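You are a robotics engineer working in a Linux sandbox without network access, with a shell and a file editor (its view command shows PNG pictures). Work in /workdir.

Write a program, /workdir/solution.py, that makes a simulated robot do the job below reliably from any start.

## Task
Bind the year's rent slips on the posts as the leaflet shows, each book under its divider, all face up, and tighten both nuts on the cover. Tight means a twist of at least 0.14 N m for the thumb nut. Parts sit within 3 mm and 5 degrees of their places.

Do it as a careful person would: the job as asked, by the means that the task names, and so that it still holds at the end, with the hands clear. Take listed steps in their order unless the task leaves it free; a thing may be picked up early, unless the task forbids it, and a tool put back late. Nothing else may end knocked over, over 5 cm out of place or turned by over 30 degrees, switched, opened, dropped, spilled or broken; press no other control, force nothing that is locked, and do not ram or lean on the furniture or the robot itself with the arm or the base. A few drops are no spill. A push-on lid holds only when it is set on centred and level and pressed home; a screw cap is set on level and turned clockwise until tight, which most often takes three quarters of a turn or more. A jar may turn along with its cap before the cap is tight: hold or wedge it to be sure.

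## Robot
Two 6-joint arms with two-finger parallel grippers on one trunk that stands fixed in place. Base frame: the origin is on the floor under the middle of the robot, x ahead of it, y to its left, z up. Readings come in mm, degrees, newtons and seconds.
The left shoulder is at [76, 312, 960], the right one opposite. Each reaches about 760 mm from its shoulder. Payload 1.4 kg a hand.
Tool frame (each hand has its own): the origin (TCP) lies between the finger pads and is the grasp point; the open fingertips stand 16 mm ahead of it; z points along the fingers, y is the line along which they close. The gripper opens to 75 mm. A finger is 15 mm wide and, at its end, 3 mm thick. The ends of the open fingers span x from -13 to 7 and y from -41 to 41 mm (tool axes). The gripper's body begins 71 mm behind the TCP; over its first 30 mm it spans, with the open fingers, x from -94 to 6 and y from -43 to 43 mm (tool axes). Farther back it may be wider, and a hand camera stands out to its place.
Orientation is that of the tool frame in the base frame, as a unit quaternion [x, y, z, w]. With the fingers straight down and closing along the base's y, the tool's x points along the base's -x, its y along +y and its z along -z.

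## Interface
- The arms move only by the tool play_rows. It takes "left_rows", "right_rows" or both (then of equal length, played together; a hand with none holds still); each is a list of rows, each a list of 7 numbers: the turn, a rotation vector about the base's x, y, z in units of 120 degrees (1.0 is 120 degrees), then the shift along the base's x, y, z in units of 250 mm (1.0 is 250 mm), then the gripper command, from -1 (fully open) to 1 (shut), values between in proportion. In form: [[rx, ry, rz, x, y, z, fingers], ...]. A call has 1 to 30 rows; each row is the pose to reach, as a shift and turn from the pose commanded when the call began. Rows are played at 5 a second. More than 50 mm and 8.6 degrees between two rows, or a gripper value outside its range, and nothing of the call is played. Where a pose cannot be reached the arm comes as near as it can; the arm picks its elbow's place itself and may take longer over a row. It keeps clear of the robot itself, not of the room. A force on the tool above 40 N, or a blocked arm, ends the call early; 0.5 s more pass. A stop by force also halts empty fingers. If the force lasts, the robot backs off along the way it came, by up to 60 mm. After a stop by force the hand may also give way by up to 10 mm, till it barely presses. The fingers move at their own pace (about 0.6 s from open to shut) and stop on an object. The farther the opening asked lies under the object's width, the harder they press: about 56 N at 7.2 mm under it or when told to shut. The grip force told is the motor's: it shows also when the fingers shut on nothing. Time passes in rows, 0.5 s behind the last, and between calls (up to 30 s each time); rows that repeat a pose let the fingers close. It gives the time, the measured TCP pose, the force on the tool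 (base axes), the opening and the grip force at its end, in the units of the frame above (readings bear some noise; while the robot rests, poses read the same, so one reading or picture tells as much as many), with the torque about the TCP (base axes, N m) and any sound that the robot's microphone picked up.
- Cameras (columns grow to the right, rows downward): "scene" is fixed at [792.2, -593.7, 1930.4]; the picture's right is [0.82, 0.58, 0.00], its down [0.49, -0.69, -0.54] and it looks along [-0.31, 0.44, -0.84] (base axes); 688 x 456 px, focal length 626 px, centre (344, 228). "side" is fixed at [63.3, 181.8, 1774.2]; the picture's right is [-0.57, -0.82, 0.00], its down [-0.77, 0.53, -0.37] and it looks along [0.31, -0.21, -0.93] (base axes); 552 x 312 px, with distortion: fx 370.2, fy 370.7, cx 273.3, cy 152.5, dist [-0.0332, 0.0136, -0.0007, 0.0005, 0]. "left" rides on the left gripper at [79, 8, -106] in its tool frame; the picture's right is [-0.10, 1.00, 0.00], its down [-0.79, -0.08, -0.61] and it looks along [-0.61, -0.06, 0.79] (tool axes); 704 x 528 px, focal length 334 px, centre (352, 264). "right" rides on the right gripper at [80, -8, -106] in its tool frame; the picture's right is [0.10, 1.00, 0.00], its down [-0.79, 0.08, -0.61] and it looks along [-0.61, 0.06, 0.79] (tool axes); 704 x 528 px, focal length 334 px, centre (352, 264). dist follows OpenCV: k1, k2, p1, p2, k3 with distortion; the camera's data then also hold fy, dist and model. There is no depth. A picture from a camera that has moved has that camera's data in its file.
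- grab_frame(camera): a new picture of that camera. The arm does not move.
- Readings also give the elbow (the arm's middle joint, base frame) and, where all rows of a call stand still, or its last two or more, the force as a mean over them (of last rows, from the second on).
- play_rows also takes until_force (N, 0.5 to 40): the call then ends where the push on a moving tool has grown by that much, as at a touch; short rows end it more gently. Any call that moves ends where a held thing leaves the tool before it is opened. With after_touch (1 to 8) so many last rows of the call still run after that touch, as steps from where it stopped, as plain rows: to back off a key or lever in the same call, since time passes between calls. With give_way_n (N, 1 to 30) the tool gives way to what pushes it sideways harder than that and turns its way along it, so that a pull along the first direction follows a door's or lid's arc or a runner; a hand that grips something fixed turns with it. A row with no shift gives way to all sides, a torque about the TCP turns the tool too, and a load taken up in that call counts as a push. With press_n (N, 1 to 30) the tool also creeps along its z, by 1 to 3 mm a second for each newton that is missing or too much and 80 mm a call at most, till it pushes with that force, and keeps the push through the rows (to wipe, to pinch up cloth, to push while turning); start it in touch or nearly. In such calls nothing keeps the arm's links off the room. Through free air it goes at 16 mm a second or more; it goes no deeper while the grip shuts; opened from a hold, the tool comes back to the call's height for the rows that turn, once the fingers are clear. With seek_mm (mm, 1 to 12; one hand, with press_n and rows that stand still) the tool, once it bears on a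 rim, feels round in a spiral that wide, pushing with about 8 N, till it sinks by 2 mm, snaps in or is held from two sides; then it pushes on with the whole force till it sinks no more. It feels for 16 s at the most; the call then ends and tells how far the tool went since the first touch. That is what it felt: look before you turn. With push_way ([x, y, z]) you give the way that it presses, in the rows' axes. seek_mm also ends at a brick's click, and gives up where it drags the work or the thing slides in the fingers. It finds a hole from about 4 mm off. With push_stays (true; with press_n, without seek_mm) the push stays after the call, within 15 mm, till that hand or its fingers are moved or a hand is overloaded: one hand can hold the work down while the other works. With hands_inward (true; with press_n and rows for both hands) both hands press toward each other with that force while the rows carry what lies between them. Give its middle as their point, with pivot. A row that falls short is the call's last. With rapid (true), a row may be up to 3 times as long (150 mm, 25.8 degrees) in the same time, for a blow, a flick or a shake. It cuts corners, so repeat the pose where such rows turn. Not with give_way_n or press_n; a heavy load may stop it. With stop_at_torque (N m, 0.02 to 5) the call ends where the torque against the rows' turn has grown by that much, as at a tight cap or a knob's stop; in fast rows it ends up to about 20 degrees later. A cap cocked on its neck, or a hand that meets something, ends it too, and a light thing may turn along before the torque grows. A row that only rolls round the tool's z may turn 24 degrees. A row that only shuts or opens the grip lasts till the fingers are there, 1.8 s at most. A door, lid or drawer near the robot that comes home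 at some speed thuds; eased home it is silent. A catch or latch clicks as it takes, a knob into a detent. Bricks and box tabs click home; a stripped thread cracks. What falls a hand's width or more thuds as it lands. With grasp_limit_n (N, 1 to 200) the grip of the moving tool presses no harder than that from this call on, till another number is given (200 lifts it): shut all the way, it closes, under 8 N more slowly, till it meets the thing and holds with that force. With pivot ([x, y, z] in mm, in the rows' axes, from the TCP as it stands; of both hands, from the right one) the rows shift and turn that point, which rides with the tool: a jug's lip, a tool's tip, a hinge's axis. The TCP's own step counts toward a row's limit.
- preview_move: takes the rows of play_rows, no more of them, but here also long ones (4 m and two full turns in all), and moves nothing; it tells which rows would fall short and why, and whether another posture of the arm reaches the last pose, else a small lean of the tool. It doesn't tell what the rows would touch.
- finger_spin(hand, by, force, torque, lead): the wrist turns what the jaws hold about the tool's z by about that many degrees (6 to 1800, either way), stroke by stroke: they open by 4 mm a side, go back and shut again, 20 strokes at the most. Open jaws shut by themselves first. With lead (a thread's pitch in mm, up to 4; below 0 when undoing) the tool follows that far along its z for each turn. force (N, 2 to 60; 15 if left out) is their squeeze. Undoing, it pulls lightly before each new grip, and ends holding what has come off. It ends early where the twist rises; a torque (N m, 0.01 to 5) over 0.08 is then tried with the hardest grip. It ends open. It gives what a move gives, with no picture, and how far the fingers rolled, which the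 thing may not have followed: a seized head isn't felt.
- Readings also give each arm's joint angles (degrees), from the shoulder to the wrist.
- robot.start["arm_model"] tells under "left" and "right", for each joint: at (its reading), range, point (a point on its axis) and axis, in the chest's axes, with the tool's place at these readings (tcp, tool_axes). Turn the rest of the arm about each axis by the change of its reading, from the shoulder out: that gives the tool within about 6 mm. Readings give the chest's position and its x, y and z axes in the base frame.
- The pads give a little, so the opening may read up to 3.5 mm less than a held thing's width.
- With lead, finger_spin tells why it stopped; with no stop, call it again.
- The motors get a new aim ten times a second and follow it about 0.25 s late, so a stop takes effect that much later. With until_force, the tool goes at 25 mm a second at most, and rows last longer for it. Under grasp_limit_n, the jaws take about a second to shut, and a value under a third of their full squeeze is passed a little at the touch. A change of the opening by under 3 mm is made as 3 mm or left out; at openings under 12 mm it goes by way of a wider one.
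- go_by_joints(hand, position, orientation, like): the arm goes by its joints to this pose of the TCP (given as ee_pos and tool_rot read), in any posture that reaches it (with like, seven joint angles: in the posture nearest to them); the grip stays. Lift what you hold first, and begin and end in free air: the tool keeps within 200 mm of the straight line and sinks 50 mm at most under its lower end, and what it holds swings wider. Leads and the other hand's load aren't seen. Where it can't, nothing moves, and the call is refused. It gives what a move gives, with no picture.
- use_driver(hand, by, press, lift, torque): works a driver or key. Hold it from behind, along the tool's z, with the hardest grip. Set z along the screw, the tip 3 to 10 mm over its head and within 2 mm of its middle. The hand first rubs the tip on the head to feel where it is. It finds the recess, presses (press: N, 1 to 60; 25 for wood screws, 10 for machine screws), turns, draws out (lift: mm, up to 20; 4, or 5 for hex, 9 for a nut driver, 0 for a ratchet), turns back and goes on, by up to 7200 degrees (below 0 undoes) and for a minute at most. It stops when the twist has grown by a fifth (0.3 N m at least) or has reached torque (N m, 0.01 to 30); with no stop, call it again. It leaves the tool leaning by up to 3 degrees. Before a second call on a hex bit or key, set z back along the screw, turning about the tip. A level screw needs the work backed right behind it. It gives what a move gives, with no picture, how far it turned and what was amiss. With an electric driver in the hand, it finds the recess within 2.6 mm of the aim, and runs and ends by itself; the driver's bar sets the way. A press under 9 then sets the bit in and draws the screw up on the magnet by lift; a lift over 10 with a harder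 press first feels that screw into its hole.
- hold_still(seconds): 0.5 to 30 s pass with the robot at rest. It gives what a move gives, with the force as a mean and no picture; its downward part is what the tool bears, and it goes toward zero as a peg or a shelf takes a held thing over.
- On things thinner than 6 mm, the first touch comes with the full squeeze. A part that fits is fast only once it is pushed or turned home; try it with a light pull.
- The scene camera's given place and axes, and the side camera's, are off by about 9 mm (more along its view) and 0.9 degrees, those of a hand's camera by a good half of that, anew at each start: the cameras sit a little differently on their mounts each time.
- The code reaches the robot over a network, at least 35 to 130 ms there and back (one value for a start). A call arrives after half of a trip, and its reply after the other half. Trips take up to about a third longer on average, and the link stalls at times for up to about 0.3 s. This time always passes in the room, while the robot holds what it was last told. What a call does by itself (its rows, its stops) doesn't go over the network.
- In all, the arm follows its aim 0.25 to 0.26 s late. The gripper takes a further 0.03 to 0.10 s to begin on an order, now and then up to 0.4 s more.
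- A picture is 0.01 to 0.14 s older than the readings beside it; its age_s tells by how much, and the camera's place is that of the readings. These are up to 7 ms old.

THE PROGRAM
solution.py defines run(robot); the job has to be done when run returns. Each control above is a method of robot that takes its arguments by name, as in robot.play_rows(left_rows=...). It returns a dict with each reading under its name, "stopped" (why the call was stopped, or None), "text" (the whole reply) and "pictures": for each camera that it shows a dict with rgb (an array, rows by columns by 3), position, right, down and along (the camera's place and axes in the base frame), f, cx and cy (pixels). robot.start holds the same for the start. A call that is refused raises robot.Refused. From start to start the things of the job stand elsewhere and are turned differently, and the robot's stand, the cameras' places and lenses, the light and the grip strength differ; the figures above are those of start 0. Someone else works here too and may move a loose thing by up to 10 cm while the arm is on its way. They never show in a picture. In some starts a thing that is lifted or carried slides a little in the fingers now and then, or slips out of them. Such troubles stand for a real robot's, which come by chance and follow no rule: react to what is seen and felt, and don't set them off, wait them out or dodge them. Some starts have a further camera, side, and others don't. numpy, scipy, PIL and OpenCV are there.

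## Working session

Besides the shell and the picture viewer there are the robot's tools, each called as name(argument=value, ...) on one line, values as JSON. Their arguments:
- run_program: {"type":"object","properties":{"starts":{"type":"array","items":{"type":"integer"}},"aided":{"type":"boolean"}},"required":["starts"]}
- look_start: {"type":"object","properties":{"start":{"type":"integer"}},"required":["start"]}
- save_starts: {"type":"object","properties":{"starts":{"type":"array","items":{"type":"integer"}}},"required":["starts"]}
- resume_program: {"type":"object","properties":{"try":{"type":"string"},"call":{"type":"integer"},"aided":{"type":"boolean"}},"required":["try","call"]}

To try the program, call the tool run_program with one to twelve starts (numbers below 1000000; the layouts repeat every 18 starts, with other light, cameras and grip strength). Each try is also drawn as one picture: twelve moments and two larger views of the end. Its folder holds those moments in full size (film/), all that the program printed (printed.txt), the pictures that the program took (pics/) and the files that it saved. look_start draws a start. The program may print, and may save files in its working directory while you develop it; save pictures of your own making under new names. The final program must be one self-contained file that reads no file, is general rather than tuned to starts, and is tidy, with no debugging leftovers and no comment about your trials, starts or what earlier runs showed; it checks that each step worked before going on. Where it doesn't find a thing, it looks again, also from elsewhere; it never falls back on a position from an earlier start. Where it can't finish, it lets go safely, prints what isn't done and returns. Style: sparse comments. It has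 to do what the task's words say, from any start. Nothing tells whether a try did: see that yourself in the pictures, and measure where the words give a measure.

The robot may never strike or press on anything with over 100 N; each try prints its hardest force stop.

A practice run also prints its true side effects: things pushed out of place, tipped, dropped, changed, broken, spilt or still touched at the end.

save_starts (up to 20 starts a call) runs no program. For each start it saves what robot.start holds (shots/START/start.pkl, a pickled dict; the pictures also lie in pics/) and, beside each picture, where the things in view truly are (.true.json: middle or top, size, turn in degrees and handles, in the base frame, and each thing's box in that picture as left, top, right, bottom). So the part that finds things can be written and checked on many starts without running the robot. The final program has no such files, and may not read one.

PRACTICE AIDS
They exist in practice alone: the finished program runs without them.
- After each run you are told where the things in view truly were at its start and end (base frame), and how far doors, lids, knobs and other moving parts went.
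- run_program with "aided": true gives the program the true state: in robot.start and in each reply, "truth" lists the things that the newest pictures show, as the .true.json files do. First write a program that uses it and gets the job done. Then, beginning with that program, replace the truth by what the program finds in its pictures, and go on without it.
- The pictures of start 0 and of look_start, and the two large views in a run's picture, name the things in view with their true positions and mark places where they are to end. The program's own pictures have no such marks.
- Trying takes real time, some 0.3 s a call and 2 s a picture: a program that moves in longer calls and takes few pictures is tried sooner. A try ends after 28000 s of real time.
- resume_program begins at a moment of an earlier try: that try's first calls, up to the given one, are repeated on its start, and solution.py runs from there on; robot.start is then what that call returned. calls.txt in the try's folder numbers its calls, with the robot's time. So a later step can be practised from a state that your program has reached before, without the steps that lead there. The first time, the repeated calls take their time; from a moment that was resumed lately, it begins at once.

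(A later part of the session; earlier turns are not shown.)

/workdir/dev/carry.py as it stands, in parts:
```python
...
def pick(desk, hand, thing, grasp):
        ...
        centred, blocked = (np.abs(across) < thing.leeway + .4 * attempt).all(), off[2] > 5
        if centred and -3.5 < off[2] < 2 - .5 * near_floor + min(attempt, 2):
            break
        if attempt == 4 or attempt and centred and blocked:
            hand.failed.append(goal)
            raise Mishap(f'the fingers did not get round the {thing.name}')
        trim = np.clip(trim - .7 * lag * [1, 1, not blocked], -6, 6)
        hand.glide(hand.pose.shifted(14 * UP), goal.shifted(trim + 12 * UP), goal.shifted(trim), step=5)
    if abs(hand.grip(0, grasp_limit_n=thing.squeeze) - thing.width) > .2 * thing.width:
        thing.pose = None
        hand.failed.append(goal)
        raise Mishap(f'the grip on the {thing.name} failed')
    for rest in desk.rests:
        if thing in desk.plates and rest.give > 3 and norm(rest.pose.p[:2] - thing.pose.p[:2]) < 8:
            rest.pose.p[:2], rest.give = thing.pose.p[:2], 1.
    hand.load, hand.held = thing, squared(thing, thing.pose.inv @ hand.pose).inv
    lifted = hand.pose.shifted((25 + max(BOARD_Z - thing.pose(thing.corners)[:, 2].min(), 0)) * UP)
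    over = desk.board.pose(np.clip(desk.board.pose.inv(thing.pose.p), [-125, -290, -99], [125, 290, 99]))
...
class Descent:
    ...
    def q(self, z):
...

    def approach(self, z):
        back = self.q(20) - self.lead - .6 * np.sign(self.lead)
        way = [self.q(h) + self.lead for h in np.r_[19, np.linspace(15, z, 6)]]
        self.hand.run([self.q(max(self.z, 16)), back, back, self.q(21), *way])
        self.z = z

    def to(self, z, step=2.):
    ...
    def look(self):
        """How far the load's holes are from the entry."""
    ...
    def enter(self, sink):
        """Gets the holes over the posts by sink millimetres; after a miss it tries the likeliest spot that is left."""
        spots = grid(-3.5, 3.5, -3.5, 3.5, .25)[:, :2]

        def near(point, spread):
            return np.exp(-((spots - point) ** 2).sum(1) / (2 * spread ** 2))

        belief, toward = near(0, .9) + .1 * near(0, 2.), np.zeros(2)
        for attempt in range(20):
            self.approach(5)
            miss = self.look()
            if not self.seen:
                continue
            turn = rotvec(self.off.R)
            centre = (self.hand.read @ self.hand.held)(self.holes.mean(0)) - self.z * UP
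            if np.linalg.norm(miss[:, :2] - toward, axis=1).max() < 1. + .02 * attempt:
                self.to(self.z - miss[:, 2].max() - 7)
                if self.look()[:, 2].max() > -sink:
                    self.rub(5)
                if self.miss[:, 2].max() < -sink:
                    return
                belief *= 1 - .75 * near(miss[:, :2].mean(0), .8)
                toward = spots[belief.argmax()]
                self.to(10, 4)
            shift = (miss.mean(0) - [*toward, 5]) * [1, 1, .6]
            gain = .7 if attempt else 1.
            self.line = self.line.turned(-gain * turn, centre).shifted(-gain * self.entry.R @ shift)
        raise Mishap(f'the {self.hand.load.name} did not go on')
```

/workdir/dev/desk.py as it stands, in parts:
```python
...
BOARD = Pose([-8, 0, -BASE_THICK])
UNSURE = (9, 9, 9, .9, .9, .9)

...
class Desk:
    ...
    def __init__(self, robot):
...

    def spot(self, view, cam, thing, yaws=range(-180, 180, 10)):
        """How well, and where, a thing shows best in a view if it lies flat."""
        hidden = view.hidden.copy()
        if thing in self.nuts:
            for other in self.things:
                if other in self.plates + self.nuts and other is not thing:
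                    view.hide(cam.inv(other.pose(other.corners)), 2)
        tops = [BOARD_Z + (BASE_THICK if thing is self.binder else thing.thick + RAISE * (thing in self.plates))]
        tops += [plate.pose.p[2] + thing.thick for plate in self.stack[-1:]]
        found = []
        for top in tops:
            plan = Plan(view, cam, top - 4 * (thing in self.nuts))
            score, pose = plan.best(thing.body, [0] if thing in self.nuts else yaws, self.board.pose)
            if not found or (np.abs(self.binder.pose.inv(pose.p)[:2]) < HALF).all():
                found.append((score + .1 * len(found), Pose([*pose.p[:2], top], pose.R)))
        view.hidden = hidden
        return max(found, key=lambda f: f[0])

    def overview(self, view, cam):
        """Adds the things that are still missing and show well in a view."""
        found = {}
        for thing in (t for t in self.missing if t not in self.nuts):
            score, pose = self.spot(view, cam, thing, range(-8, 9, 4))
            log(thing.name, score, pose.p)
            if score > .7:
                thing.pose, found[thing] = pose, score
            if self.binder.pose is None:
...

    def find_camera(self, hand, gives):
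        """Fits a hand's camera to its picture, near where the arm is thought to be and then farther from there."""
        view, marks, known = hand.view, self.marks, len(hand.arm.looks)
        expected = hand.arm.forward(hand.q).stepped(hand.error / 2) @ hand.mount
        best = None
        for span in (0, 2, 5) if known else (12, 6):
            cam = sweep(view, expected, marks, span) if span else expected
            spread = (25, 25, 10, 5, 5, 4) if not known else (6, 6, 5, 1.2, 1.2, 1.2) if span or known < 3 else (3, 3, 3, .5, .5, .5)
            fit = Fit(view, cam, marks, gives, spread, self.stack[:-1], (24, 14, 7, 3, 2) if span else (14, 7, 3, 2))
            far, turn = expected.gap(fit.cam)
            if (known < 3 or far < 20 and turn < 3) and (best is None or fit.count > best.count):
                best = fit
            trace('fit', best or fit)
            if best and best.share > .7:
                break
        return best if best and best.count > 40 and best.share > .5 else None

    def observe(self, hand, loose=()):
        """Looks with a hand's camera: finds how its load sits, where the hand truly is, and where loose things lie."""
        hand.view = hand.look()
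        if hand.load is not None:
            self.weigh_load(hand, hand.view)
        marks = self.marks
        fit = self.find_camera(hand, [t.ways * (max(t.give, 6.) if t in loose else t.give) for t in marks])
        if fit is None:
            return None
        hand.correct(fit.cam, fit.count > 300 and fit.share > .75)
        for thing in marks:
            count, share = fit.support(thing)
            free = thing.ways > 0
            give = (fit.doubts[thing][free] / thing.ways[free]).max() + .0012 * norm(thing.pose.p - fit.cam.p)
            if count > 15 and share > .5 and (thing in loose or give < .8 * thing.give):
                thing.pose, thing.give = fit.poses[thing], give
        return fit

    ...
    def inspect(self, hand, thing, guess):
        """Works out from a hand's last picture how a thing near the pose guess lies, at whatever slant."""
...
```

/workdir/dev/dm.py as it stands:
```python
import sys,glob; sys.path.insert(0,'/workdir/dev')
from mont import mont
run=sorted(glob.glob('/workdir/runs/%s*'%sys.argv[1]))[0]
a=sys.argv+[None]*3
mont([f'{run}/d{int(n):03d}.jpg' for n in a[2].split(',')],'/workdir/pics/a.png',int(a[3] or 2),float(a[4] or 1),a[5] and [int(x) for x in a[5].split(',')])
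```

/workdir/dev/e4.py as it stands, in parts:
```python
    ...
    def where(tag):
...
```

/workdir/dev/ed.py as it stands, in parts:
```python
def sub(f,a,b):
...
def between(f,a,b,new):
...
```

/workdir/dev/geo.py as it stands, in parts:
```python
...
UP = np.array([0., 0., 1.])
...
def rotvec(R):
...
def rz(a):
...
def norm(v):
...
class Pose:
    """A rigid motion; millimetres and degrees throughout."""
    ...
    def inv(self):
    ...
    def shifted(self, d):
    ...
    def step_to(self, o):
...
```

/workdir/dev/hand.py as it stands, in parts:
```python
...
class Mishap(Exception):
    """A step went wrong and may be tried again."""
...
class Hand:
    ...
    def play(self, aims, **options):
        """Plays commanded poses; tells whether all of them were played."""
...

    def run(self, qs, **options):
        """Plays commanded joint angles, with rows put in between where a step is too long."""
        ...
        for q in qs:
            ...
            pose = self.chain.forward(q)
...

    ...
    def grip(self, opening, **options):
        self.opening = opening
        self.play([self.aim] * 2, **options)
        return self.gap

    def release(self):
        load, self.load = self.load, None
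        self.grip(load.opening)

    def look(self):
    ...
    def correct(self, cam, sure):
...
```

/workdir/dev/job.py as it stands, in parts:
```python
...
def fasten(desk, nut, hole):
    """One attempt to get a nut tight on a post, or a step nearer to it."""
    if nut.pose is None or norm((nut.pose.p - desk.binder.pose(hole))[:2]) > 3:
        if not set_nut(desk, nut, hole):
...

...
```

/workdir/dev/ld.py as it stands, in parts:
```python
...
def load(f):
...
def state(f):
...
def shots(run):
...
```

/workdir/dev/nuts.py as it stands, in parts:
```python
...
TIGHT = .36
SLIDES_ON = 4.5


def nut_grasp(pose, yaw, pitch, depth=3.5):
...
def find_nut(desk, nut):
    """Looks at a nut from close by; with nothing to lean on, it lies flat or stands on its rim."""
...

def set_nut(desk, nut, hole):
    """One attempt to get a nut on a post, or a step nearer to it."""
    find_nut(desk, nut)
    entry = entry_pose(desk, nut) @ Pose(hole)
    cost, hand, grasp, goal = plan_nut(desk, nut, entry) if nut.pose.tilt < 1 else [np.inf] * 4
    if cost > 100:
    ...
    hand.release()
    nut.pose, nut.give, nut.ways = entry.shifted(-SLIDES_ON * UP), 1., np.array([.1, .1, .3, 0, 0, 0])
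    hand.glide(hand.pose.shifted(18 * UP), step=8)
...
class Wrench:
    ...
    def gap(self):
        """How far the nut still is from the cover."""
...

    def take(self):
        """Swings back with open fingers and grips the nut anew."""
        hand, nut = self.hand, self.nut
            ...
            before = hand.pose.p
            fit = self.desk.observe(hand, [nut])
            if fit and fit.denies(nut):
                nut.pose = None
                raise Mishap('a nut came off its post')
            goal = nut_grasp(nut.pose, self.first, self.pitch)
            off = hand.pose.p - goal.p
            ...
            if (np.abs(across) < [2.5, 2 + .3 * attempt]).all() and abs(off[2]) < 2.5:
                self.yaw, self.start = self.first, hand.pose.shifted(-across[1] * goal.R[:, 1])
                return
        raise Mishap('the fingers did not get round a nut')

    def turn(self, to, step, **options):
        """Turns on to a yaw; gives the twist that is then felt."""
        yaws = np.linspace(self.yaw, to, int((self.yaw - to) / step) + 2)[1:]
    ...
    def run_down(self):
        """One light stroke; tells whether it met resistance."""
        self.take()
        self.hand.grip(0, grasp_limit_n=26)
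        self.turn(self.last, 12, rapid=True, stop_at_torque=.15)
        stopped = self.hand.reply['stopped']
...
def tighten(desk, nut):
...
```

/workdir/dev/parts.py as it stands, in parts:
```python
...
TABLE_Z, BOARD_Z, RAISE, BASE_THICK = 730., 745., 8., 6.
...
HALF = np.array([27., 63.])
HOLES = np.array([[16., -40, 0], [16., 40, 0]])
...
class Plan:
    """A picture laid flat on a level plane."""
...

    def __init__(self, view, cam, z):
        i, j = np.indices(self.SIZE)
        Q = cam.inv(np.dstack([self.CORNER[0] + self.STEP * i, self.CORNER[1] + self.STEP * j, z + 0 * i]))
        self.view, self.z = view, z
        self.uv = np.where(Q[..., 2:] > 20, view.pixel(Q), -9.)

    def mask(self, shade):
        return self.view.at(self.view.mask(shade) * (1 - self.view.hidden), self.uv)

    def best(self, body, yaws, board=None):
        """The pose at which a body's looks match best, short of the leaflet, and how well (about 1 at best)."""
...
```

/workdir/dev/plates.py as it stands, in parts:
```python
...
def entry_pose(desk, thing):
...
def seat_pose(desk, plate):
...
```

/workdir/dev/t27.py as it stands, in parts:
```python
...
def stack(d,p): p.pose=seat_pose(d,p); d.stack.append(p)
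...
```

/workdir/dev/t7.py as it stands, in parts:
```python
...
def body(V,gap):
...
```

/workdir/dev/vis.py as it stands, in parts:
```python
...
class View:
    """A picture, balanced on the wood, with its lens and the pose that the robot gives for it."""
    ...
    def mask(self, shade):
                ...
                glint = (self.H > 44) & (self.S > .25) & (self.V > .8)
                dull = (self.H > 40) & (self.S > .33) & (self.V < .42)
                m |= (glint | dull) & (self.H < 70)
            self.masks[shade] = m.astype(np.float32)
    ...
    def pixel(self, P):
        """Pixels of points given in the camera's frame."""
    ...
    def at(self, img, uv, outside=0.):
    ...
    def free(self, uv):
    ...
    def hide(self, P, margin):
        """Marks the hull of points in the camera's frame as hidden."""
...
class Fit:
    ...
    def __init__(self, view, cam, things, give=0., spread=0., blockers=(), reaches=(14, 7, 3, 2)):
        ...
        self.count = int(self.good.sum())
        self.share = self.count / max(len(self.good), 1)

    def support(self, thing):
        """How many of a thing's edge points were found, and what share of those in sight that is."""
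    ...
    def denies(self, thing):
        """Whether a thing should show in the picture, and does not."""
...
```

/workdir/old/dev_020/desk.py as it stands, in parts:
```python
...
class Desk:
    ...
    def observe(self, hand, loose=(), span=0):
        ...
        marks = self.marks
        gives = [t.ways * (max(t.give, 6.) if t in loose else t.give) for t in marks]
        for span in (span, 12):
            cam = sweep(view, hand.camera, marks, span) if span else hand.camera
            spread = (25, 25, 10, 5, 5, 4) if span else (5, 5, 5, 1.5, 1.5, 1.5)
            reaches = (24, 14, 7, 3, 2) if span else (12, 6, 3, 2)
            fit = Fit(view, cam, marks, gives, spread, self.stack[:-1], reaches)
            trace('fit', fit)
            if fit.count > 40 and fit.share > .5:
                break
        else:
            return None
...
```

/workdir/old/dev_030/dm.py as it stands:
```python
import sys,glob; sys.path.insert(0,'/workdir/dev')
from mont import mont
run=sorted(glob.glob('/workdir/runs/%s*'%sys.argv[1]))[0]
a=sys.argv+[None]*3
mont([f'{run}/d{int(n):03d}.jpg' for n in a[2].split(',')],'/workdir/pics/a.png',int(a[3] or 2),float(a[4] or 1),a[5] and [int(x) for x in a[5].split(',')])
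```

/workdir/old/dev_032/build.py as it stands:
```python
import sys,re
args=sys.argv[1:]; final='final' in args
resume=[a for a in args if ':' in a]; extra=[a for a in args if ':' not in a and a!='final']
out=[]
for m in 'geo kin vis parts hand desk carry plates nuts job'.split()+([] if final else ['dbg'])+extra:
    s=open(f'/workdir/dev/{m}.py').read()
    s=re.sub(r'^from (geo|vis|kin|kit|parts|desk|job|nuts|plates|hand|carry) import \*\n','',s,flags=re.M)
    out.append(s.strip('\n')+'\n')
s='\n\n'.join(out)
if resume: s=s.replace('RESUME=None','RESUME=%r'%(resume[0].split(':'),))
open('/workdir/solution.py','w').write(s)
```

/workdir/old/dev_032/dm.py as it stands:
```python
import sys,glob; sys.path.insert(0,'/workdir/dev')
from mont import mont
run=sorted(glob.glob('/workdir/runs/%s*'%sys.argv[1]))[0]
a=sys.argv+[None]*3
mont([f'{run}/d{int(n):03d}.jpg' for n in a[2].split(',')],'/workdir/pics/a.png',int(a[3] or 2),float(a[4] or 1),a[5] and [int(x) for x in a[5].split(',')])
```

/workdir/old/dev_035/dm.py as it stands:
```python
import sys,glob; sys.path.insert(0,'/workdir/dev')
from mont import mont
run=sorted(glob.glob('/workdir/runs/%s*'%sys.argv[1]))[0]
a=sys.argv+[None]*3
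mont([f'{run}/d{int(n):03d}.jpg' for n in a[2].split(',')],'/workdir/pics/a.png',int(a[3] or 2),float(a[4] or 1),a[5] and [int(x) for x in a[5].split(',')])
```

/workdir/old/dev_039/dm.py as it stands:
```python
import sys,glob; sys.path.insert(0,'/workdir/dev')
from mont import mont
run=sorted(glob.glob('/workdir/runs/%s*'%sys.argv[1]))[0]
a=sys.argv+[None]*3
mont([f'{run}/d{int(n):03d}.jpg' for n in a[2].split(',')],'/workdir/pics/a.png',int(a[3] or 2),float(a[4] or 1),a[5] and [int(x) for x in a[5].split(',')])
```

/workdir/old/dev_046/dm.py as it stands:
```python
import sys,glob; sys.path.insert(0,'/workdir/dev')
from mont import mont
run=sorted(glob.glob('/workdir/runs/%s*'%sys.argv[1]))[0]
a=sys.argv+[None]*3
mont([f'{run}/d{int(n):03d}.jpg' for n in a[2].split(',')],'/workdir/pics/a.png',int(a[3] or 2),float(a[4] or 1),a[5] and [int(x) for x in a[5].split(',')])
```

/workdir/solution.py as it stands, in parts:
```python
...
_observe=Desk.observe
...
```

```bash
cd /workdir; awk '$1>=469 && $1<=520' runs/046_start71/log.txt | cut -c1-200; ls runs/046_start71 | grep -E "^d(4[7-9]|50)" | tr '\n' ' '
```

```text
469   see n=16 sh=0.04 err=[ 0.  0.  0.  0.  0.  0.] FAIL 
471   see n=20 sh=0.12 err=[ 0.  0.  0.  0.  0.  0.] FAIL 
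471 inspect nut 33.62 [  94.5 -138.9    1.7][ 77.3 -32.2  19.5] 83.19
471 shift 20.92 right [544.5 -97.7 763. ][-122.6  -99.4  -32.9] [ 389.8 -114.3  745. ] 10.00
473   see n=59 sh=0.17 err=[ 0.  0.  0.  0.  0.  0.] FAIL 
473 over nut None [ 0.  0.  0.]
474   see n=5 sh=0.01 err=[ 0.  0.  0.  0.  0.  0.] FAIL 
474 locate nut 0.74 [546. -95. 757.]
476   see n=3 sh=0.02 err=[ 0.  0.  0.  0.  0.  0.] FAIL 
476 inspect nut 41.40 [  94.  -139.2   -0.4][ 88.2 -15.3   7.3] 89.43
476 shift 27.12 right [544.8 -95.  762. ][-131.1 -117.2   -6.9] [ 389.8 -114.3  745. ] 34.00
478   see n=65 sh=0.20 err=[ 0.  0.  0.  0.  0.  0.] FAIL 
478 over nut None [ 0.  0.  0.]
479   see n=9 sh=0.04 err=[ 0.  0.  0.  0.  0.  0.] FAIL 
479 locate nut 0.85 [546. -95. 757.]
481   see n=4 sh=0.02 err=[ 0.  0.  0.  0.  0.  0.] FAIL 
483   see n=21 sh=0.06 err=[ 0.  0.  0.  0.  0.  0.] FAIL 
485 locate nut 0.91 [507. -62. 757.]
486 AIM [-0.   1.9 -2.   0.9 -0.4  0.1]
488   see n=8 sh=0.02 err=[ 0.  0.  0.  0.  0.  0.] FAIL 
488 inspect nut 0 None None
490   see n=4 sh=0.01 err=[ 0.  0.  0.  0.  0.  0.] FAIL 
492 locate nut 0.59 [ 318. -233.  757.]
494   see n=45 sh=0.09 err=[ 0.  0.  0.  0.  0.  0.] FAIL 
497   see n=40 sh=0.17 err=[ 0.  0.  0.  0.  0.  0.] FAIL 
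499   see n=47 sh=0.07 err=[ 0.  0.  0.  0.  0.  0.] FAIL 
499 locate nut 0.85 [558. -47. 757.]
502   see n=36 sh=0.09 err=[ 0.  0.  0.  0.  0.  0.] FAIL 
502 inspect nut 32.00 [  94.3 -137.8    4. ][91.8 -5.1 -0.9] 91.97
502 shift 37.20 right [547.  -96.9 763. ][-104.1 -124.1  -20.2] [ 389.8 -114.3  745. ] 23.27
504   see n=47 sh=0.18 err=[ 0.  0.  0.  0.  0.  0.] FAIL 
504 over nut None [ 0.  0.  0.]
505   see n=6 sh=0.03 err=[ 0.  0.  0.  0.  0.  0.] FAIL 
505 locate nut 0.71 [546. -95. 757.]
507   see n=4 sh=0.02 err=[ 0.  0.  0.  0.  0.  0.] FAIL 
509   see n=10 sh=0.03 err=[ 0.  0.  0.  0.  0.  0.] FAIL 
511 locate nut 0.91 [507. -62. 757.]
513   see n=12 sh=0.03 err=[ 0.  0.  0.  0.  0.  0.] FAIL 
513 inspect nut 0 None None
515   see n=7 sh=0.02 err=[ 0.  0.  0.  0.  0.  0.] FAIL 
517 locate nut 0.59 [ 321. -233.  757.]
519   see n=42 sh=0.08 err=[ 0.  0.  0.  0.  0.  0.] FAIL 
d471.jpg d473.jpg d474.jpg d476.jpg d478.jpg d479.jpg d481.jpg d483.jpg d488.jpg d490.jpg d494.jpg d497.jpg d499.jpg d502.jpg d504.jpg d505.jpg d507.jpg d509.jpg 
```

```bash
cd /workdir; python3 dev/dm.py 046_start71 469,474,494,499 2 1
```

```text
(no output)
```

View /workdir/pics/a.png

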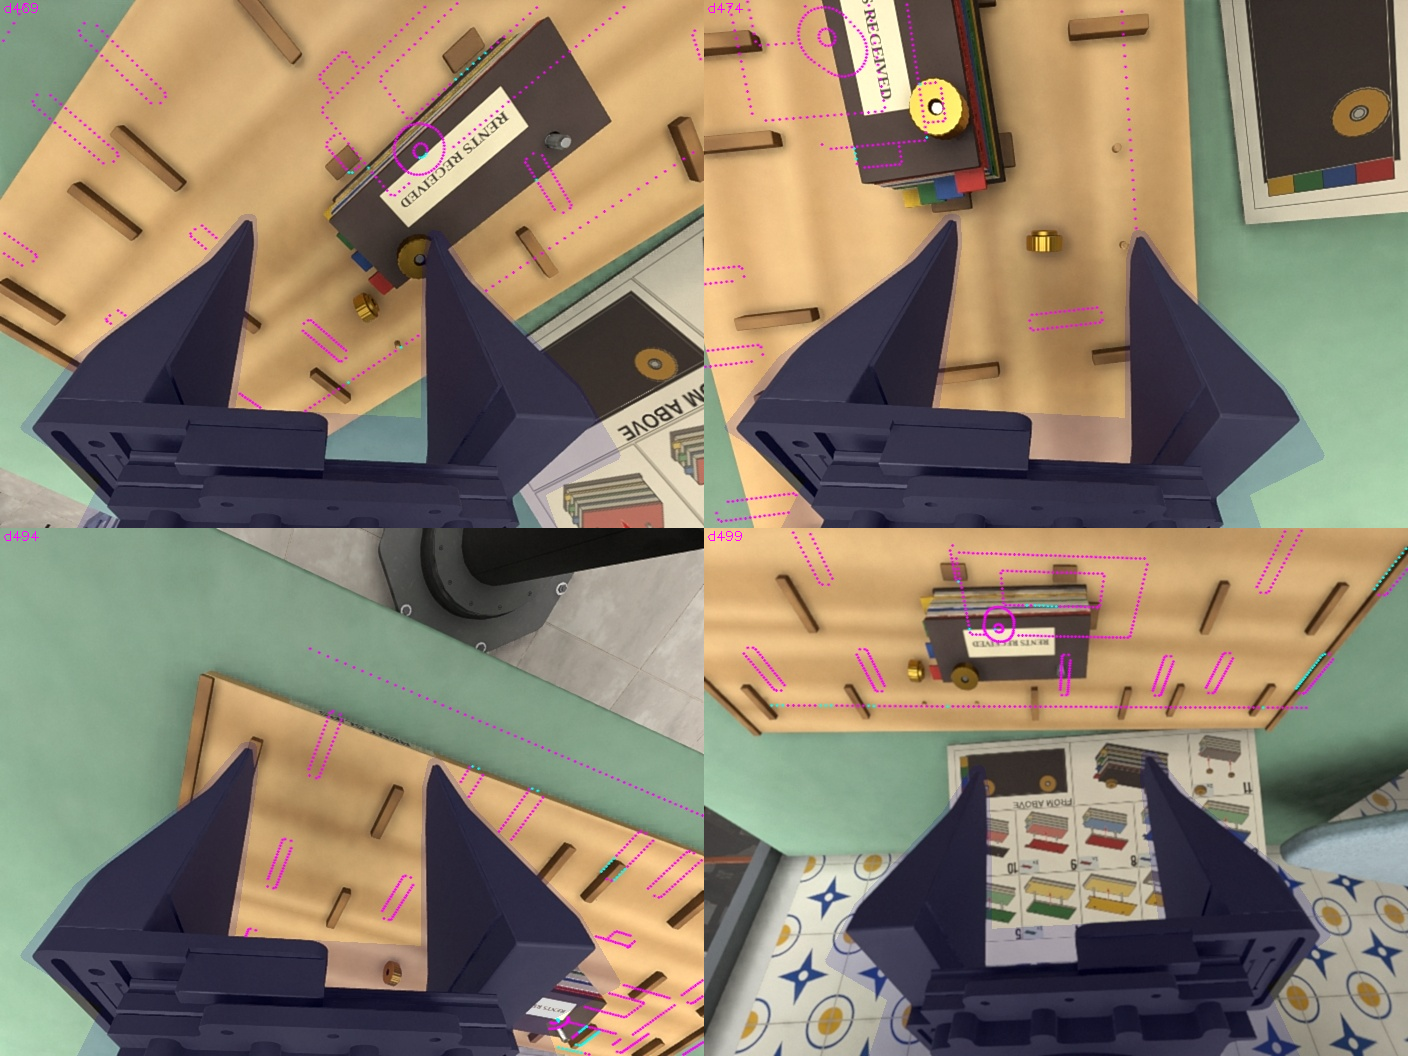

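```bash
cd /workdir/dev; cat ed.py; cat > x.py <<'E'
from ed import *
sub('carry.py','''            turn = rotvec(self.off.R)
            centre =''','''            turn = self.entry.R @ rotvec(self.off.R)
            centre =''')
sub('carry.py','''        belief, toward = near(0, .9) + .1 * near(0, 2.), np.zeros(2)
        for attempt in range(20):
            self.approach(5)
            miss = self.look()
''','''        belief, toward, first = near(0, .9) + .1 * near(0, 2.), np.zeros(2), self.line
        for attempt in range(20):
            far, turned = first.gap(self.line)
            if far > 30 or turned > 15 or not self.approach(5):
                break
            miss = self.look()
''')
sub('carry.py','''        self.hand.run([self.q(max(self.z, 16)), back, back, self.q(21), *way])
        self.z = z
''','''        start, self.z = self.q(max(self.z, 16)), z
        self.hand.run([start, back, back, self.q(21), *way])
        return not self.hand.reply['stopped']
''')
sub('carry.py','''    def approach(self, z):
''','''    def approach(self, z):
        """Comes down to height z anew; tells whether the way was free."""
''')
sub('desk.py','''    def find_camera(self, hand, gives):
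''','''    def find_camera(self, hand, gives, known):
''')
sub('desk.py','''        view, marks, known = hand.view, self.marks, len(hand.arm.looks)
''','''        view, marks = hand.view, self.marks
''')
sub('desk.py','''        fit = self.find_camera(hand, [t.ways * (max(t.give, 6.) if t in loose else t.give) for t in marks])
        if fit is None:
            return None
        hand.correct(fit.cam, fit.count > 300 and fit.share > .75)
''','''        gives = [t.ways * (max(t.give, 6.) if t in loose else t.give) for t in marks]
        fit = self.find_camera(hand, gives, len(hand.arm.looks))
        if fit is None:
            # the board may have been shifted with all that is on it
            fit = self.find_camera(hand, gives, 0)
            if not (fit and fit.sure):
                return None
            hand.arm.looks = []
        hand.correct(fit.cam, fit.sure)
''')
sub('vis.py','''        self.share = self.count / max(len(self.good), 1)
''','''        self.share = self.count / max(len(self.good), 1)
        self.sure = self.count > 300 and self.share > .75
''')
E
python3 x.py; cd ..; python3 dev/build.py; cd dev; cat > t47.py <<'E'
from ld import *
import time
for s,p in shots('046_start71'):
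    n=int(s[-7:-4])
    if not 469<=n<=520: continue
    d=state(s); h=d.working
    if h is None: continue
    pic=load(p)
    class R:
        def grab_frame(self,camera): return {'pictures':{camera:pic}}
    h.robot=R(); before=h.pose; t=time.time()
    f=S._observe(d,h)
    print(n,h.name,f and (f.count,round(f.share,2)),before.step_to(h.pose),round(time.time()-t,1))
E
python3 t47.py; rm -f log.txt
```

```text
def sub(f,a,b):
    s=open(f).read(); assert s.count(a)==1,(f,a,s.count(a)); open(f,'w').write(s.replace(a,b))
def between(f,a,b,new):
    s=open(f).read(); assert s.count(a)==1,(f,a,s.count(a)); i=s.index(a); j=s.index(b,i) if b else len(s); open(f,'w').write(s[:i]+new+s[j:])
469 right None [ 0.  0.  0.  0.  0.  0.] 0.3
471 right None [ 0.  0.  0.  0.  0.  0.] 0.2
473 right None [ 0.  0.  0.  0.  0.  0.] 0.3
474 right None [ 0.  0.  0.  0.  0.  0.] 0.3
476 right None [ 0.  0.  0.  0.  0.  0.] 0.2
478 right None [ 0.  0.  0.  0.  0.  0.] 0.3
479 right None [ 0.  0.  0.  0.  0.  0.] 0.3
481 right None [ 0.  0.  0.  0.  0.  0.] 0.2
483 right None [ 0.  0.  0.  0.  0.  0.] 0.3
488 right None [ 0.  0.  0.  0.  0.  0.] 0.3
490 right None [ 0.  0.  0.  0.  0.  0.] 0.3
494 right (330, 0.93) [-39.24  35.41  -0.27   0.4   -0.59  -0.56] 0.3
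497 left None [ 0.  0.  0.  0.  0.  0.] 0.2
499 left (612, 0.83) [-40.8   32.    -1.36   0.05  -0.46  -0.57] 0.3
502 right None [ 0.  0.  0.  0.  0.  0.] 0.3
504 right None [ 0.  0.  0.  0.  0.  0.] 0.3
505 right None [ 0.  0.  0.  0.  0.  0.] 0.2
507 right None [ 0.  0.  0.  0.  0.  0.] 0.2
509 right None [ 0.  0.  0.  0.  0.  0.] 0.3
513 right None [ 0.  0.  0.  0.  0.  0.] 0.3
515 right None [ 0.  0.  0.  0.  0.  0.] 0.3
519 right (333, 0.9) [-38.94  35.17  -0.14   0.42  -0.62  -0.63] 0.2
```

```bash
cd /workdir/dev; cat > x.py <<'E'
from ed import *
sub('nuts.py','''            fit = self.desk.observe(hand, [nut])
            if fit and fit.denies(nut):
                nut.pose = None
                raise Mishap('a nut came off its post')
''','''            fit = self.desk.observe(hand, [nut])
''')
sub('nuts.py','''    def take(self):
''','''    def take(self, squeeze):
''')
sub('nuts.py','''                self.yaw, self.start = self.first, hand.pose.shifted(-across[1] * goal.R[:, 1])
                return
        raise Mishap('the fingers did not get round a nut')
''','''                self.yaw, self.start = self.first, hand.pose.shifted(-across[1] * goal.R[:, 1])
                if hand.holds(nut, squeeze):
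                    return
                break
        raise Mishap('the fingers did not get hold of a nut on its post')
''')
sub('nuts.py','''        self.take()
        self.hand.grip(0, grasp_limit_n=26)
''','''        self.take(26)
''')
sub('nuts.py','''        self.take()
        self.hand.grip(0, grasp_limit_n=45)
''','''        self.take(45)
''')
sub('hand.py','''        self.play([self.aim] * 2, **options)
        return self.gap
''','''        self.play([self.aim] * 2, **options)

    def holds(self, thing, squeeze):
        """Shuts the fingers; tells whether they stopped at a thing's width."""
        self.grip(0, grasp_limit_n=squeeze)
        return abs(self.gap - thing.width) < max(.2 * thing.width, 5)
''')
sub('carry.py','''    if abs(hand.grip(0, grasp_limit_n=thing.squeeze) - thing.width) > .2 * thing.width:
''','''    if not hand.holds(thing, thing.squeeze):
''')
sub('nuts.py','''def set_nut(desk, nut, hole):
    """One attempt to get a nut on a post, or a step nearer to it."""
    find_nut(desk, nut)
    entry = entry_pose(desk, nut) @ Pose(hole)
''','''def on_post(nut, entry):
    return nut.pose is not None and nut.pose.tilt < 15 and norm((nut.pose.p - entry.p)[:2]) < 6


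def set_nut(desk, nut, hole):
    """One attempt to get a nut on a post, or a step nearer to it."""
    entry = entry_pose(desk, nut) @ Pose(hole)
    find_nut(desk, nut)
    if on_post(nut, entry):
        nut.pose, nut.give, nut.ways = entry.shifted(min(nut.pose.p[2] - entry.p[2], -SLIDES_ON) * UP), 3., ON_POST
        return True
''')
sub('nuts.py','''entry.shifted(-SLIDES_ON * UP), 1., np.array([.1, .1, .3, 0, 0, 0])''','''entry.shifted(-SLIDES_ON * UP), 1., ON_POST''')
sub('nuts.py','''SLIDES_ON = 4.5
''','''SLIDES_ON = 4.5
ON_POST = np.array([.1, .1, .3, 0, 0, 0])
''')
between('job.py','''    if nut.pose is None or norm(''','''def run(''','''    if not (nut.tight or set_nut(desk, nut, hole)):
        return False
    nut.tight = False
    tighten(desk, nut)
    return True


''')
between('desk.py','''    def spot(self''','''    def overview(''','''    def spot(self, view, cam, thing, yaws=range(-180, 180, 10)):
        """How well, and where, a thing shows best in a view if it lies flat, on the board or on the stack."""
        nut, hidden, found = thing in self.nuts, view.hidden, []
        thick = BASE_THICK if thing is self.binder else thing.thick
        for under in (None, *self.stack[-1:]):
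            view.hidden = hidden.copy()
            for other in self.things if nut else ():
                if other is not thing and (other in self.nuts or other in self.plates and not under):
                    view.hide(cam.inv(other.pose(other.corners)), 2)
            top = thick + (under.pose.p[2] if under else BOARD_Z + RAISE * (thing in self.plates))
            plan = Plan(view, cam, top - 4 * nut)
            if under:
                area = (np.abs(self.binder.pose.inv(plan.points)[..., :2]) < HALF).all(2)
            else:
                area = self.board.pose is None or self.board.pose.inv(plan.points)[..., 0] < LEAFLET_X
            score, pose = plan.best(thing.body, [0] if nut else yaws, area)
            found.append((score * (1.15 if under else 1), pose.shifted(4 * nut * UP)))
        view.hidden = hidden
        return max(found, key=lambda f: f[0])

''')
sub('desk.py','''UNSURE = ''','''LEAFLET_X = 175.
UNSURE = ''')
between('parts.py','''    def __init__(self, view, cam, z):''','''    def mask(self, shade):
        return self.view''','''    def __init__(self, view, cam, z):
        i, j = np.indices(self.SIZE)
        self.points = np.dstack([self.CORNER[0] + self.STEP * i, self.CORNER[1] + self.STEP * j, z + 0 * i])
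        Q = cam.inv(self.points)
        self.view, self.uv = view, np.where(Q[..., 2:] > 20, view.pixel(Q), -9.)

''')
between('parts.py','''    def best(self, body''',None,'''    def best(self, body, yaws, area):
        """How well a body's looks match within an area (about 1 at best), and at what pose."""
        masks = {shade: self.mask(shade) for shade, _, _ in body.looks}
        top, half = (-np.inf, None), 36
        for yaw in yaws:
            kernels = {shade: np.zeros((2 * half + 1,) * 2, np.float32) for shade in masks}
            for shade, P, weight in body.looks:
                i, j, _ = (P @ rz(yaw).T / self.STEP + half).round().astype(int).T
                np.add.at(kernels[shade], (i, j), weight / len(P))
            score = sum(cv2.filter2D(masks[s], -1, kernels[s], borderType=cv2.BORDER_CONSTANT) for s in masks)
            score = np.where(area, cv2.GaussianBlur(score, (0, 0), .8), -9)
            if score.max() > top[0]:
                top = float(score.max()), Pose(self.points.reshape(-1, 3)[score.argmax()], rz(yaw))
        return top
''')
sub('vis.py','''                dull = (self.H > 40) & (self.S > .33) & (self.V < .42)
''','''                dull = (self.H > 40) & (self.S > .33) & (self.V < .42) | (self.H > 37) & (self.S > .52) & (self.V < .52)
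''')
E
python3 x.py; cd ..; python3 dev/build.py; cd dev; cat t44.py; cat t45.py
```

```text
from ld import *
S.log=lambda *a:None
for run in sys.argv[2:]:
  res=[]
  for s,p in shots(run)[3::int(sys.argv[1])]:
    d=state(s); h=d.working
    class R:
        def grab_frame(self,camera): return {'pictures':{camera:load(p)}}
    h.robot=R(); SEEN['inhand']=None
    r=S._observe(d,h); f=SEEN['fit']; g=SEEN['inhand']
    res.append((int(s[-7:-4]),f.share,f.count,g.share if g else 1))
  a=np.array(res); print(run,len(a),'share pct',np.percentile(a[:,1],[0,5,25,50]),'count',np.percentile(a[:,2],[0,5,50]),'held',np.percentile(a[:,3],[0,5]),'worst',a[a[:,1].argsort()[:6],0].astype(int))
from ld import *
L=[]
S.log=lambda *a: L.append(a)
class R:
    def __init__(s,n): s.start=pickle.load(open(f'/workdir/shots/{n}/start.pkl','rb'))
REL=dict(zip('yellow book,yellow divider,green book,green divider,blue book,blue divider,red book,red divider,cover'.split(','),[(100,235),(-116,-235),(-116,79),(100,-235),(-116,-79),(-8,235),(-8,-235),(-116,235),(104,70)]))
E=[]
for n in sorted(int(x) for x in os.listdir('/workdir/shots')):
    d=Desk(R(n)); v=View(d.robot.start['pictures']['scene']); L.clear(); d.overview(v,v.given)
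    sup={a[1]:a[2][1] for a in L if a[0]=='overview'}; sc={a[0]:a[1] for a in L if a[0]!='overview'}
    T=sum([json.load(open(f))['things'] for f in glob.glob(f'/workdir/shots/{n}/pics/*.true.json')],[])
    cov=[t for t in T if t['name']=='binder cover'][0]['centre']; nuts=[np.array(t['centre'][:2])-cov[:2]+[104,70] for t in T if t['name']=='thumb nut']
    for p in d.plates+d.nuts:
        if p.pose is None: continue
        r=d.binder.pose.inv(p.pose.p)[:2]
        e=r-REL[p.name] if p in d.plates else min((r-x for x in nuts),key=norm); E.append(norm(e))
        if norm(e)>5.5: print(n,p.name,e,'score %.2f sup %.2f'%(sc[p.name],sup.get(p.name,0)))
print(np.percentile(E,[50,90,99,100]))
```

```bash
cd /workdir/dev; cat > x.py <<'E'
from ed import *
between('nuts.py','def on_post(','def set_nut(','')
sub('nuts.py','''    if on_post(nut, entry):
        nut.pose, nut.give, nut.ways = entry.shifted(min(nut.pose.p[2] - entry.p[2], -SLIDES_ON) * UP), 3., ON_POST
''','''    off = nut.pose(nut.middle) - entry(nut.middle)
    if norm(off[:2]) < 7:
        lowest = seat_pose(desk, nut).p[2] - entry.p[2]
        nut.pose, nut.give, nut.ways = entry.shifted(np.clip(off[2], lowest, -SLIDES_ON) * UP), 3., ON_POST
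''')
E
python3 x.py; cd ..; python3 dev/build.py; cd dev; cat > t48.py <<'E'
from ld import *
S.log=lambda *a:None
for run in sys.argv[1:]:
  for s,p in shots(run):
    n=int(s[-7:-4])
    if n<230: continue
    d=state(s); h=d.working
    if len(d.stack)<9 or h is None or h.load is not None or h.pose.p[2]<845: continue
    nut=d.nuts[0]
    if run!='046_start55' and (nut.pose is None or nut.pose.p[2]<800): continue
    if norm((h.pose.p-d.binder.pose(HOLES[0]))[:2])>200: continue
    pic=load(p)
    class R:
        def grab_frame(self,camera): return {'pictures':{camera:pic}}
    h.robot=R(); nut.pose=None
    f=S._observe(d,h)
    if not f: continue
    sc,g=d.spot(h.view,h.camera,nut)
    ok=d.inspect(h,nut,g)
    print(run,n,(h.pose.p-d.binder.pose(HOLES[0])).round(),'%.2f'%sc,d.binder.pose.inv(g.p)-HOLES[0],ok and (d.binder.pose.inv(nut.pose(nut.middle))-HOLES[0],round(nut.pose.tilt)))
E
python3 t48.py 046_start55 046_start23 046_start50 046_start62 042_start20 042_start25 042_start32 042_start34 042_start49; python3 t45.py
```

```text
046_start55 357 [-18.  45. 106.] 0.07 [-102.78   66.36    6.  ] False
046_start55 360 [  11. -110.  103.] 0.96 [  41.34 -102.02    6.  ] (array([  40.62, -102.83,    1.14]), 2)
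046_start55 485 [ -9.  -6. 106.] 1.03 [  0.42   2.25  61.  ] (array([  0.44,   2.6 ,  55.9 ]), 2)
046_start55 490 [  12.   90.  103.] 1.05 [ 0.47 -0.75 61.  ] (array([ 0.45, -1.24, 57.07]), 3)
046_start55 498 [-60.  61. 219.] 1.07 [ 0.47 -0.75 61.  ] (array([ 2.36, -2.71, 52.93]), 3)
046_start55 504 [  39.  165.  104.] 0.89 [  3.42   2.3   61.  ] (array([ 2.72, -7.68, 53.33]), 2)
046_start55 510 [ -4.  59. 103.] 0.86 [-2.58  2.19 61.  ] (array([-0.62,  0.32, 58.21]), 4)
046_start55 515 [ -20. -182.  219.] 1.07 [ 0.47 -0.75 61.  ] (array([ 0.54, -0.1 , 56.77]), 3)
046_start55 523 [  24. -148.  106.] 1.04 [ 0.47 -0.75 61.  ] (array([  2.46,   5.14,  53.68]), 2)
046_start23 362 [ -71. -115.  104.] 0.92 [-101.09 -113.52    6.  ] (array([ -99.58, -113.51,   -7.28]), 14)
046_start50 427 [ 42. -63. 103.] 1.04 [  1.08   2.03  61.  ] (array([  0.34,   0.86,  55.82]), 1)
046_start62 413 [-136.  -41.  101.] 0.92 [-132.01  -38.69    6.  ] (array([-130.68,  -39.86,   -0.07]), 1)
042_start20 334 [ 41. -75. 103.] 0.93 [ 43.66 -76.06   6.  ] (array([ 43.35, -76.65,   1.6 ]), 3)
042_start25 365 [-12. -72. 102.] 0.93 [ -9.24 -74.31   6.  ] (array([ -8.9 , -73.66,   3.33]), 0)
042_start32 441 [  45.   42.  103.] 1.08 [ 0.59 -2.14 61.  ] (array([ 0.23, -1.09, 55.4 ]), 3)
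042_start34 413 [-52. -96. 102.] 0.92 [-48.98 -96.42   6.  ] (array([-49.9 , -97.38,   2.87]), 1)
042_start34 421 [-128. -124.  103.] 0.72 [-51.98 -96.44   6.  ] (array([-48.83, -96.71,  -1.68]), 2)
042_start34 429 [  65.   66.  101.] 1.04 [ 1.36 -0.07 61.  ] (array([-0.43,  0.09, 56.28]), 4)
042_start34 433 [-62. -87. 101.] 0.93 [-48.98 -96.42   6.  ] (array([-50.69, -98.  ,   3.03]), 2)
042_start49 372 [ 42. -58.  99.] 0.97 [ 2.18 -2.99 61.  ] (array([-1.04,  1.33, 55.18]), 2)
2 yellow divider [-3.34 -5.28] score 1.09 sup 0.97
3 yellow divider [-3.52 -5.91] score 1.09 sup 0.97
5 red divider [-4.39  3.78] score 0.97 sup 0.97
5 nut [ 13.03 -11.2 ] score 0.66 sup 0.00
7 yellow divider [-3.4 -5.4] score 1.08 sup 0.98
8 nut [ 3.9  8.1] score 0.69 sup 0.00
13 nut [-1.86  5.29] score 0.74 sup 0.00
17 nut [ 5.34  4.95] score 0.68 sup 0.00
23 nut [ 11.6    1.94] score 0.81 sup 0.00
25 red divider [-5.47  2.18] score 0.92 sup 0.96
26 nut [ 4.35 -7.74] score 0.75 sup 0.00
41 nut [  0.03 -23.08] score 0.75 sup 0.00
44 nut [ 4.25 -4.16] score 0.75 sup 0.00
53 nut [ 5.75 -3.01] score 0.63 sup 0.00
54 red divider [-4.48  3.57] score 0.96 sup 0.98
59 nut [ 14.17 -11.44] score 0.84 sup 0.00
62 nut [-1.52  7.02] score 0.88 sup 0.00
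71 red divider [-2.06  6.74] score 0.97 sup 0.93
71 nut [  8.1  -11.97] score 0.64 sup 0.00
77 nut [ 4.02 -6.89] score 0.45 sup 0.00
77 nut [ 5.8 -1.7] score 0.45 sup 0.00
79 yellow divider [-4.23 -4.49] score 1.08 sup 0.99
80 nut [-1.56  9.66] score 0.89 sup 0.00
87 nut [ 5.6  -2.87] score 0.56 sup 0.00
[  1.51   3.63   8.04  23.08]
```

```bash
cd /workdir/dev; sed -i 's/if norm(off\[:2\]) < 7:/if norm(off[:2]) < 8:/' nuts.py; cd ..; python3 dev/build.py; cd dev; cat > t49.py <<'E'
from ld import *
S.log=lambda *a:None
new=View.mask
def old(self,shade):
    if shade!='brass': return new(self,shade)
    m=(self.H>24)&(self.H<62)&(self.S>=.62)&(self.V>=.1)
    m|=((self.H > 44) & (self.S > .25) & (self.V > .8)|(self.H > 40) & (self.S > .33) & (self.V < .42))&(self.H<70)
    return m.astype(np.float32)
for run in sys.argv[1:]:
  res=[]
  for s,p in [x for x in shots(run) if int(x[0][-7:-4])>200][::3]:
    r=[]
    for m in (old,new):
        d=state(s); h=d.working
        if len(d.stack)<9 or h is None: break
        near=[n for n in d.nuts if n is h.load or n.pose is not None and norm(n.pose.p-h.pose.p)<90]
        if not near: break
        nut=min(near,key=lambda n:(n is not h.load,norm(n.pose.p-h.pose.p)))
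        View.mask=m
        class R:
            def grab_frame(self,camera): return {'pictures':{camera:load(p)}}
        h.robot=R(); f=S._observe(d,h,[nut])
        r.append(SEEN['inhand'].share if nut is h.load else f.support(nut)[1] if f else 1)
    if len(r)==2: res.append(r)
  a=np.array(res); print(run,len(a),'old',np.percentile(a[:,0],[0,10,50]),'new',np.percentile(a[:,1],[0,10,50]),'worst change',(a[:,1]-a[:,0]).min().round(2))
E
python3 t49.py 046_start55 046_start23 046_start50 046_start62 042_start20 042_start25 042_start32 042_start34 042_start49 039_start12 039_start22 039_start33
```

```text
046_start55 10 old [ 0.38  0.42  0.6 ] new [ 0.43  0.86  0.95] worst change 0.0
046_start23 20 old [ 0.61  0.65  0.93] new [ 0.62  0.75  0.84] worst change -0.2
046_start50 20 old [ 0.43  0.84  0.96] new [ 0.48  0.84  0.95] worst change -0.03
046_start62 24 old [ 0.6   0.75  0.9 ] new [ 0.67  0.74  0.87] worst change -0.11
042_start20 17 old [ 0.84  0.87  0.94] new [ 0.84  0.86  0.94] worst change -0.01
042_start25 17 old [ 0.71  0.83  0.9 ] new [ 0.64  0.79  0.87] worst change -0.09
042_start32 21 old [ 0.41  0.45  0.97] new [ 0.41  0.45  0.96] worst change -0.01
042_start34 20 old [ 0.87  0.89  0.94] new [ 0.87  0.89  0.94] worst change -0.03
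042_start49 18 old [ 0.74  0.89  0.96] new [ 0.74  0.89  0.96] worst change 0.0
039_start12 18 old [ 0.78  0.87  0.95] new [ 0.78  0.86  0.95] worst change -0.01
039_start22 20 old [ 0.9   0.91  0.96] new [ 0.81  0.87  0.94] worst change -0.1
039_start33 17 old [ 0.7   0.75  0.83] new [ 0.66  0.74  0.8 ] worst change -0.06
```

```bash
cd /workdir/dev; sed -i 's/(self.H > 37) \& (self.S > .52) \& (self.V < .52)/(self.H > 37.5) \& (self.S > .54) \& (self.V < .48)/' vis.py; cd ..; python3 dev/build.py; cd dev; python3 t49.py 046_start55 046_start23 046_start62 042_start25 039_start22; rm -f log.txt
```

```text
046_start55 10 old [ 0.38  0.42  0.6 ] new [ 0.43  0.73  0.95] worst change 0.0
046_start23 20 old [ 0.61  0.65  0.93] new [ 0.62  0.64  0.88] worst change -0.11
046_start62 24 old [ 0.6   0.75  0.9 ] new [ 0.58  0.74  0.89] worst change -0.03
042_start25 17 old [ 0.71  0.83  0.9 ] new [ 0.64  0.81  0.9 ] worst change -0.07
039_start22 20 old [ 0.9   0.91  0.96] new [ 0.84  0.89  0.94] worst change -0.07
```

```bash
cd /workdir; python3 dev/build.py; python3 -m py_compile solution.py; mkdir -p old/dev_047; cp dev/{geo,kin,vis,parts,hand,desk,carry,plates,nuts,job,dbg}.py old/dev_047/
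```

```text
(no output)
```

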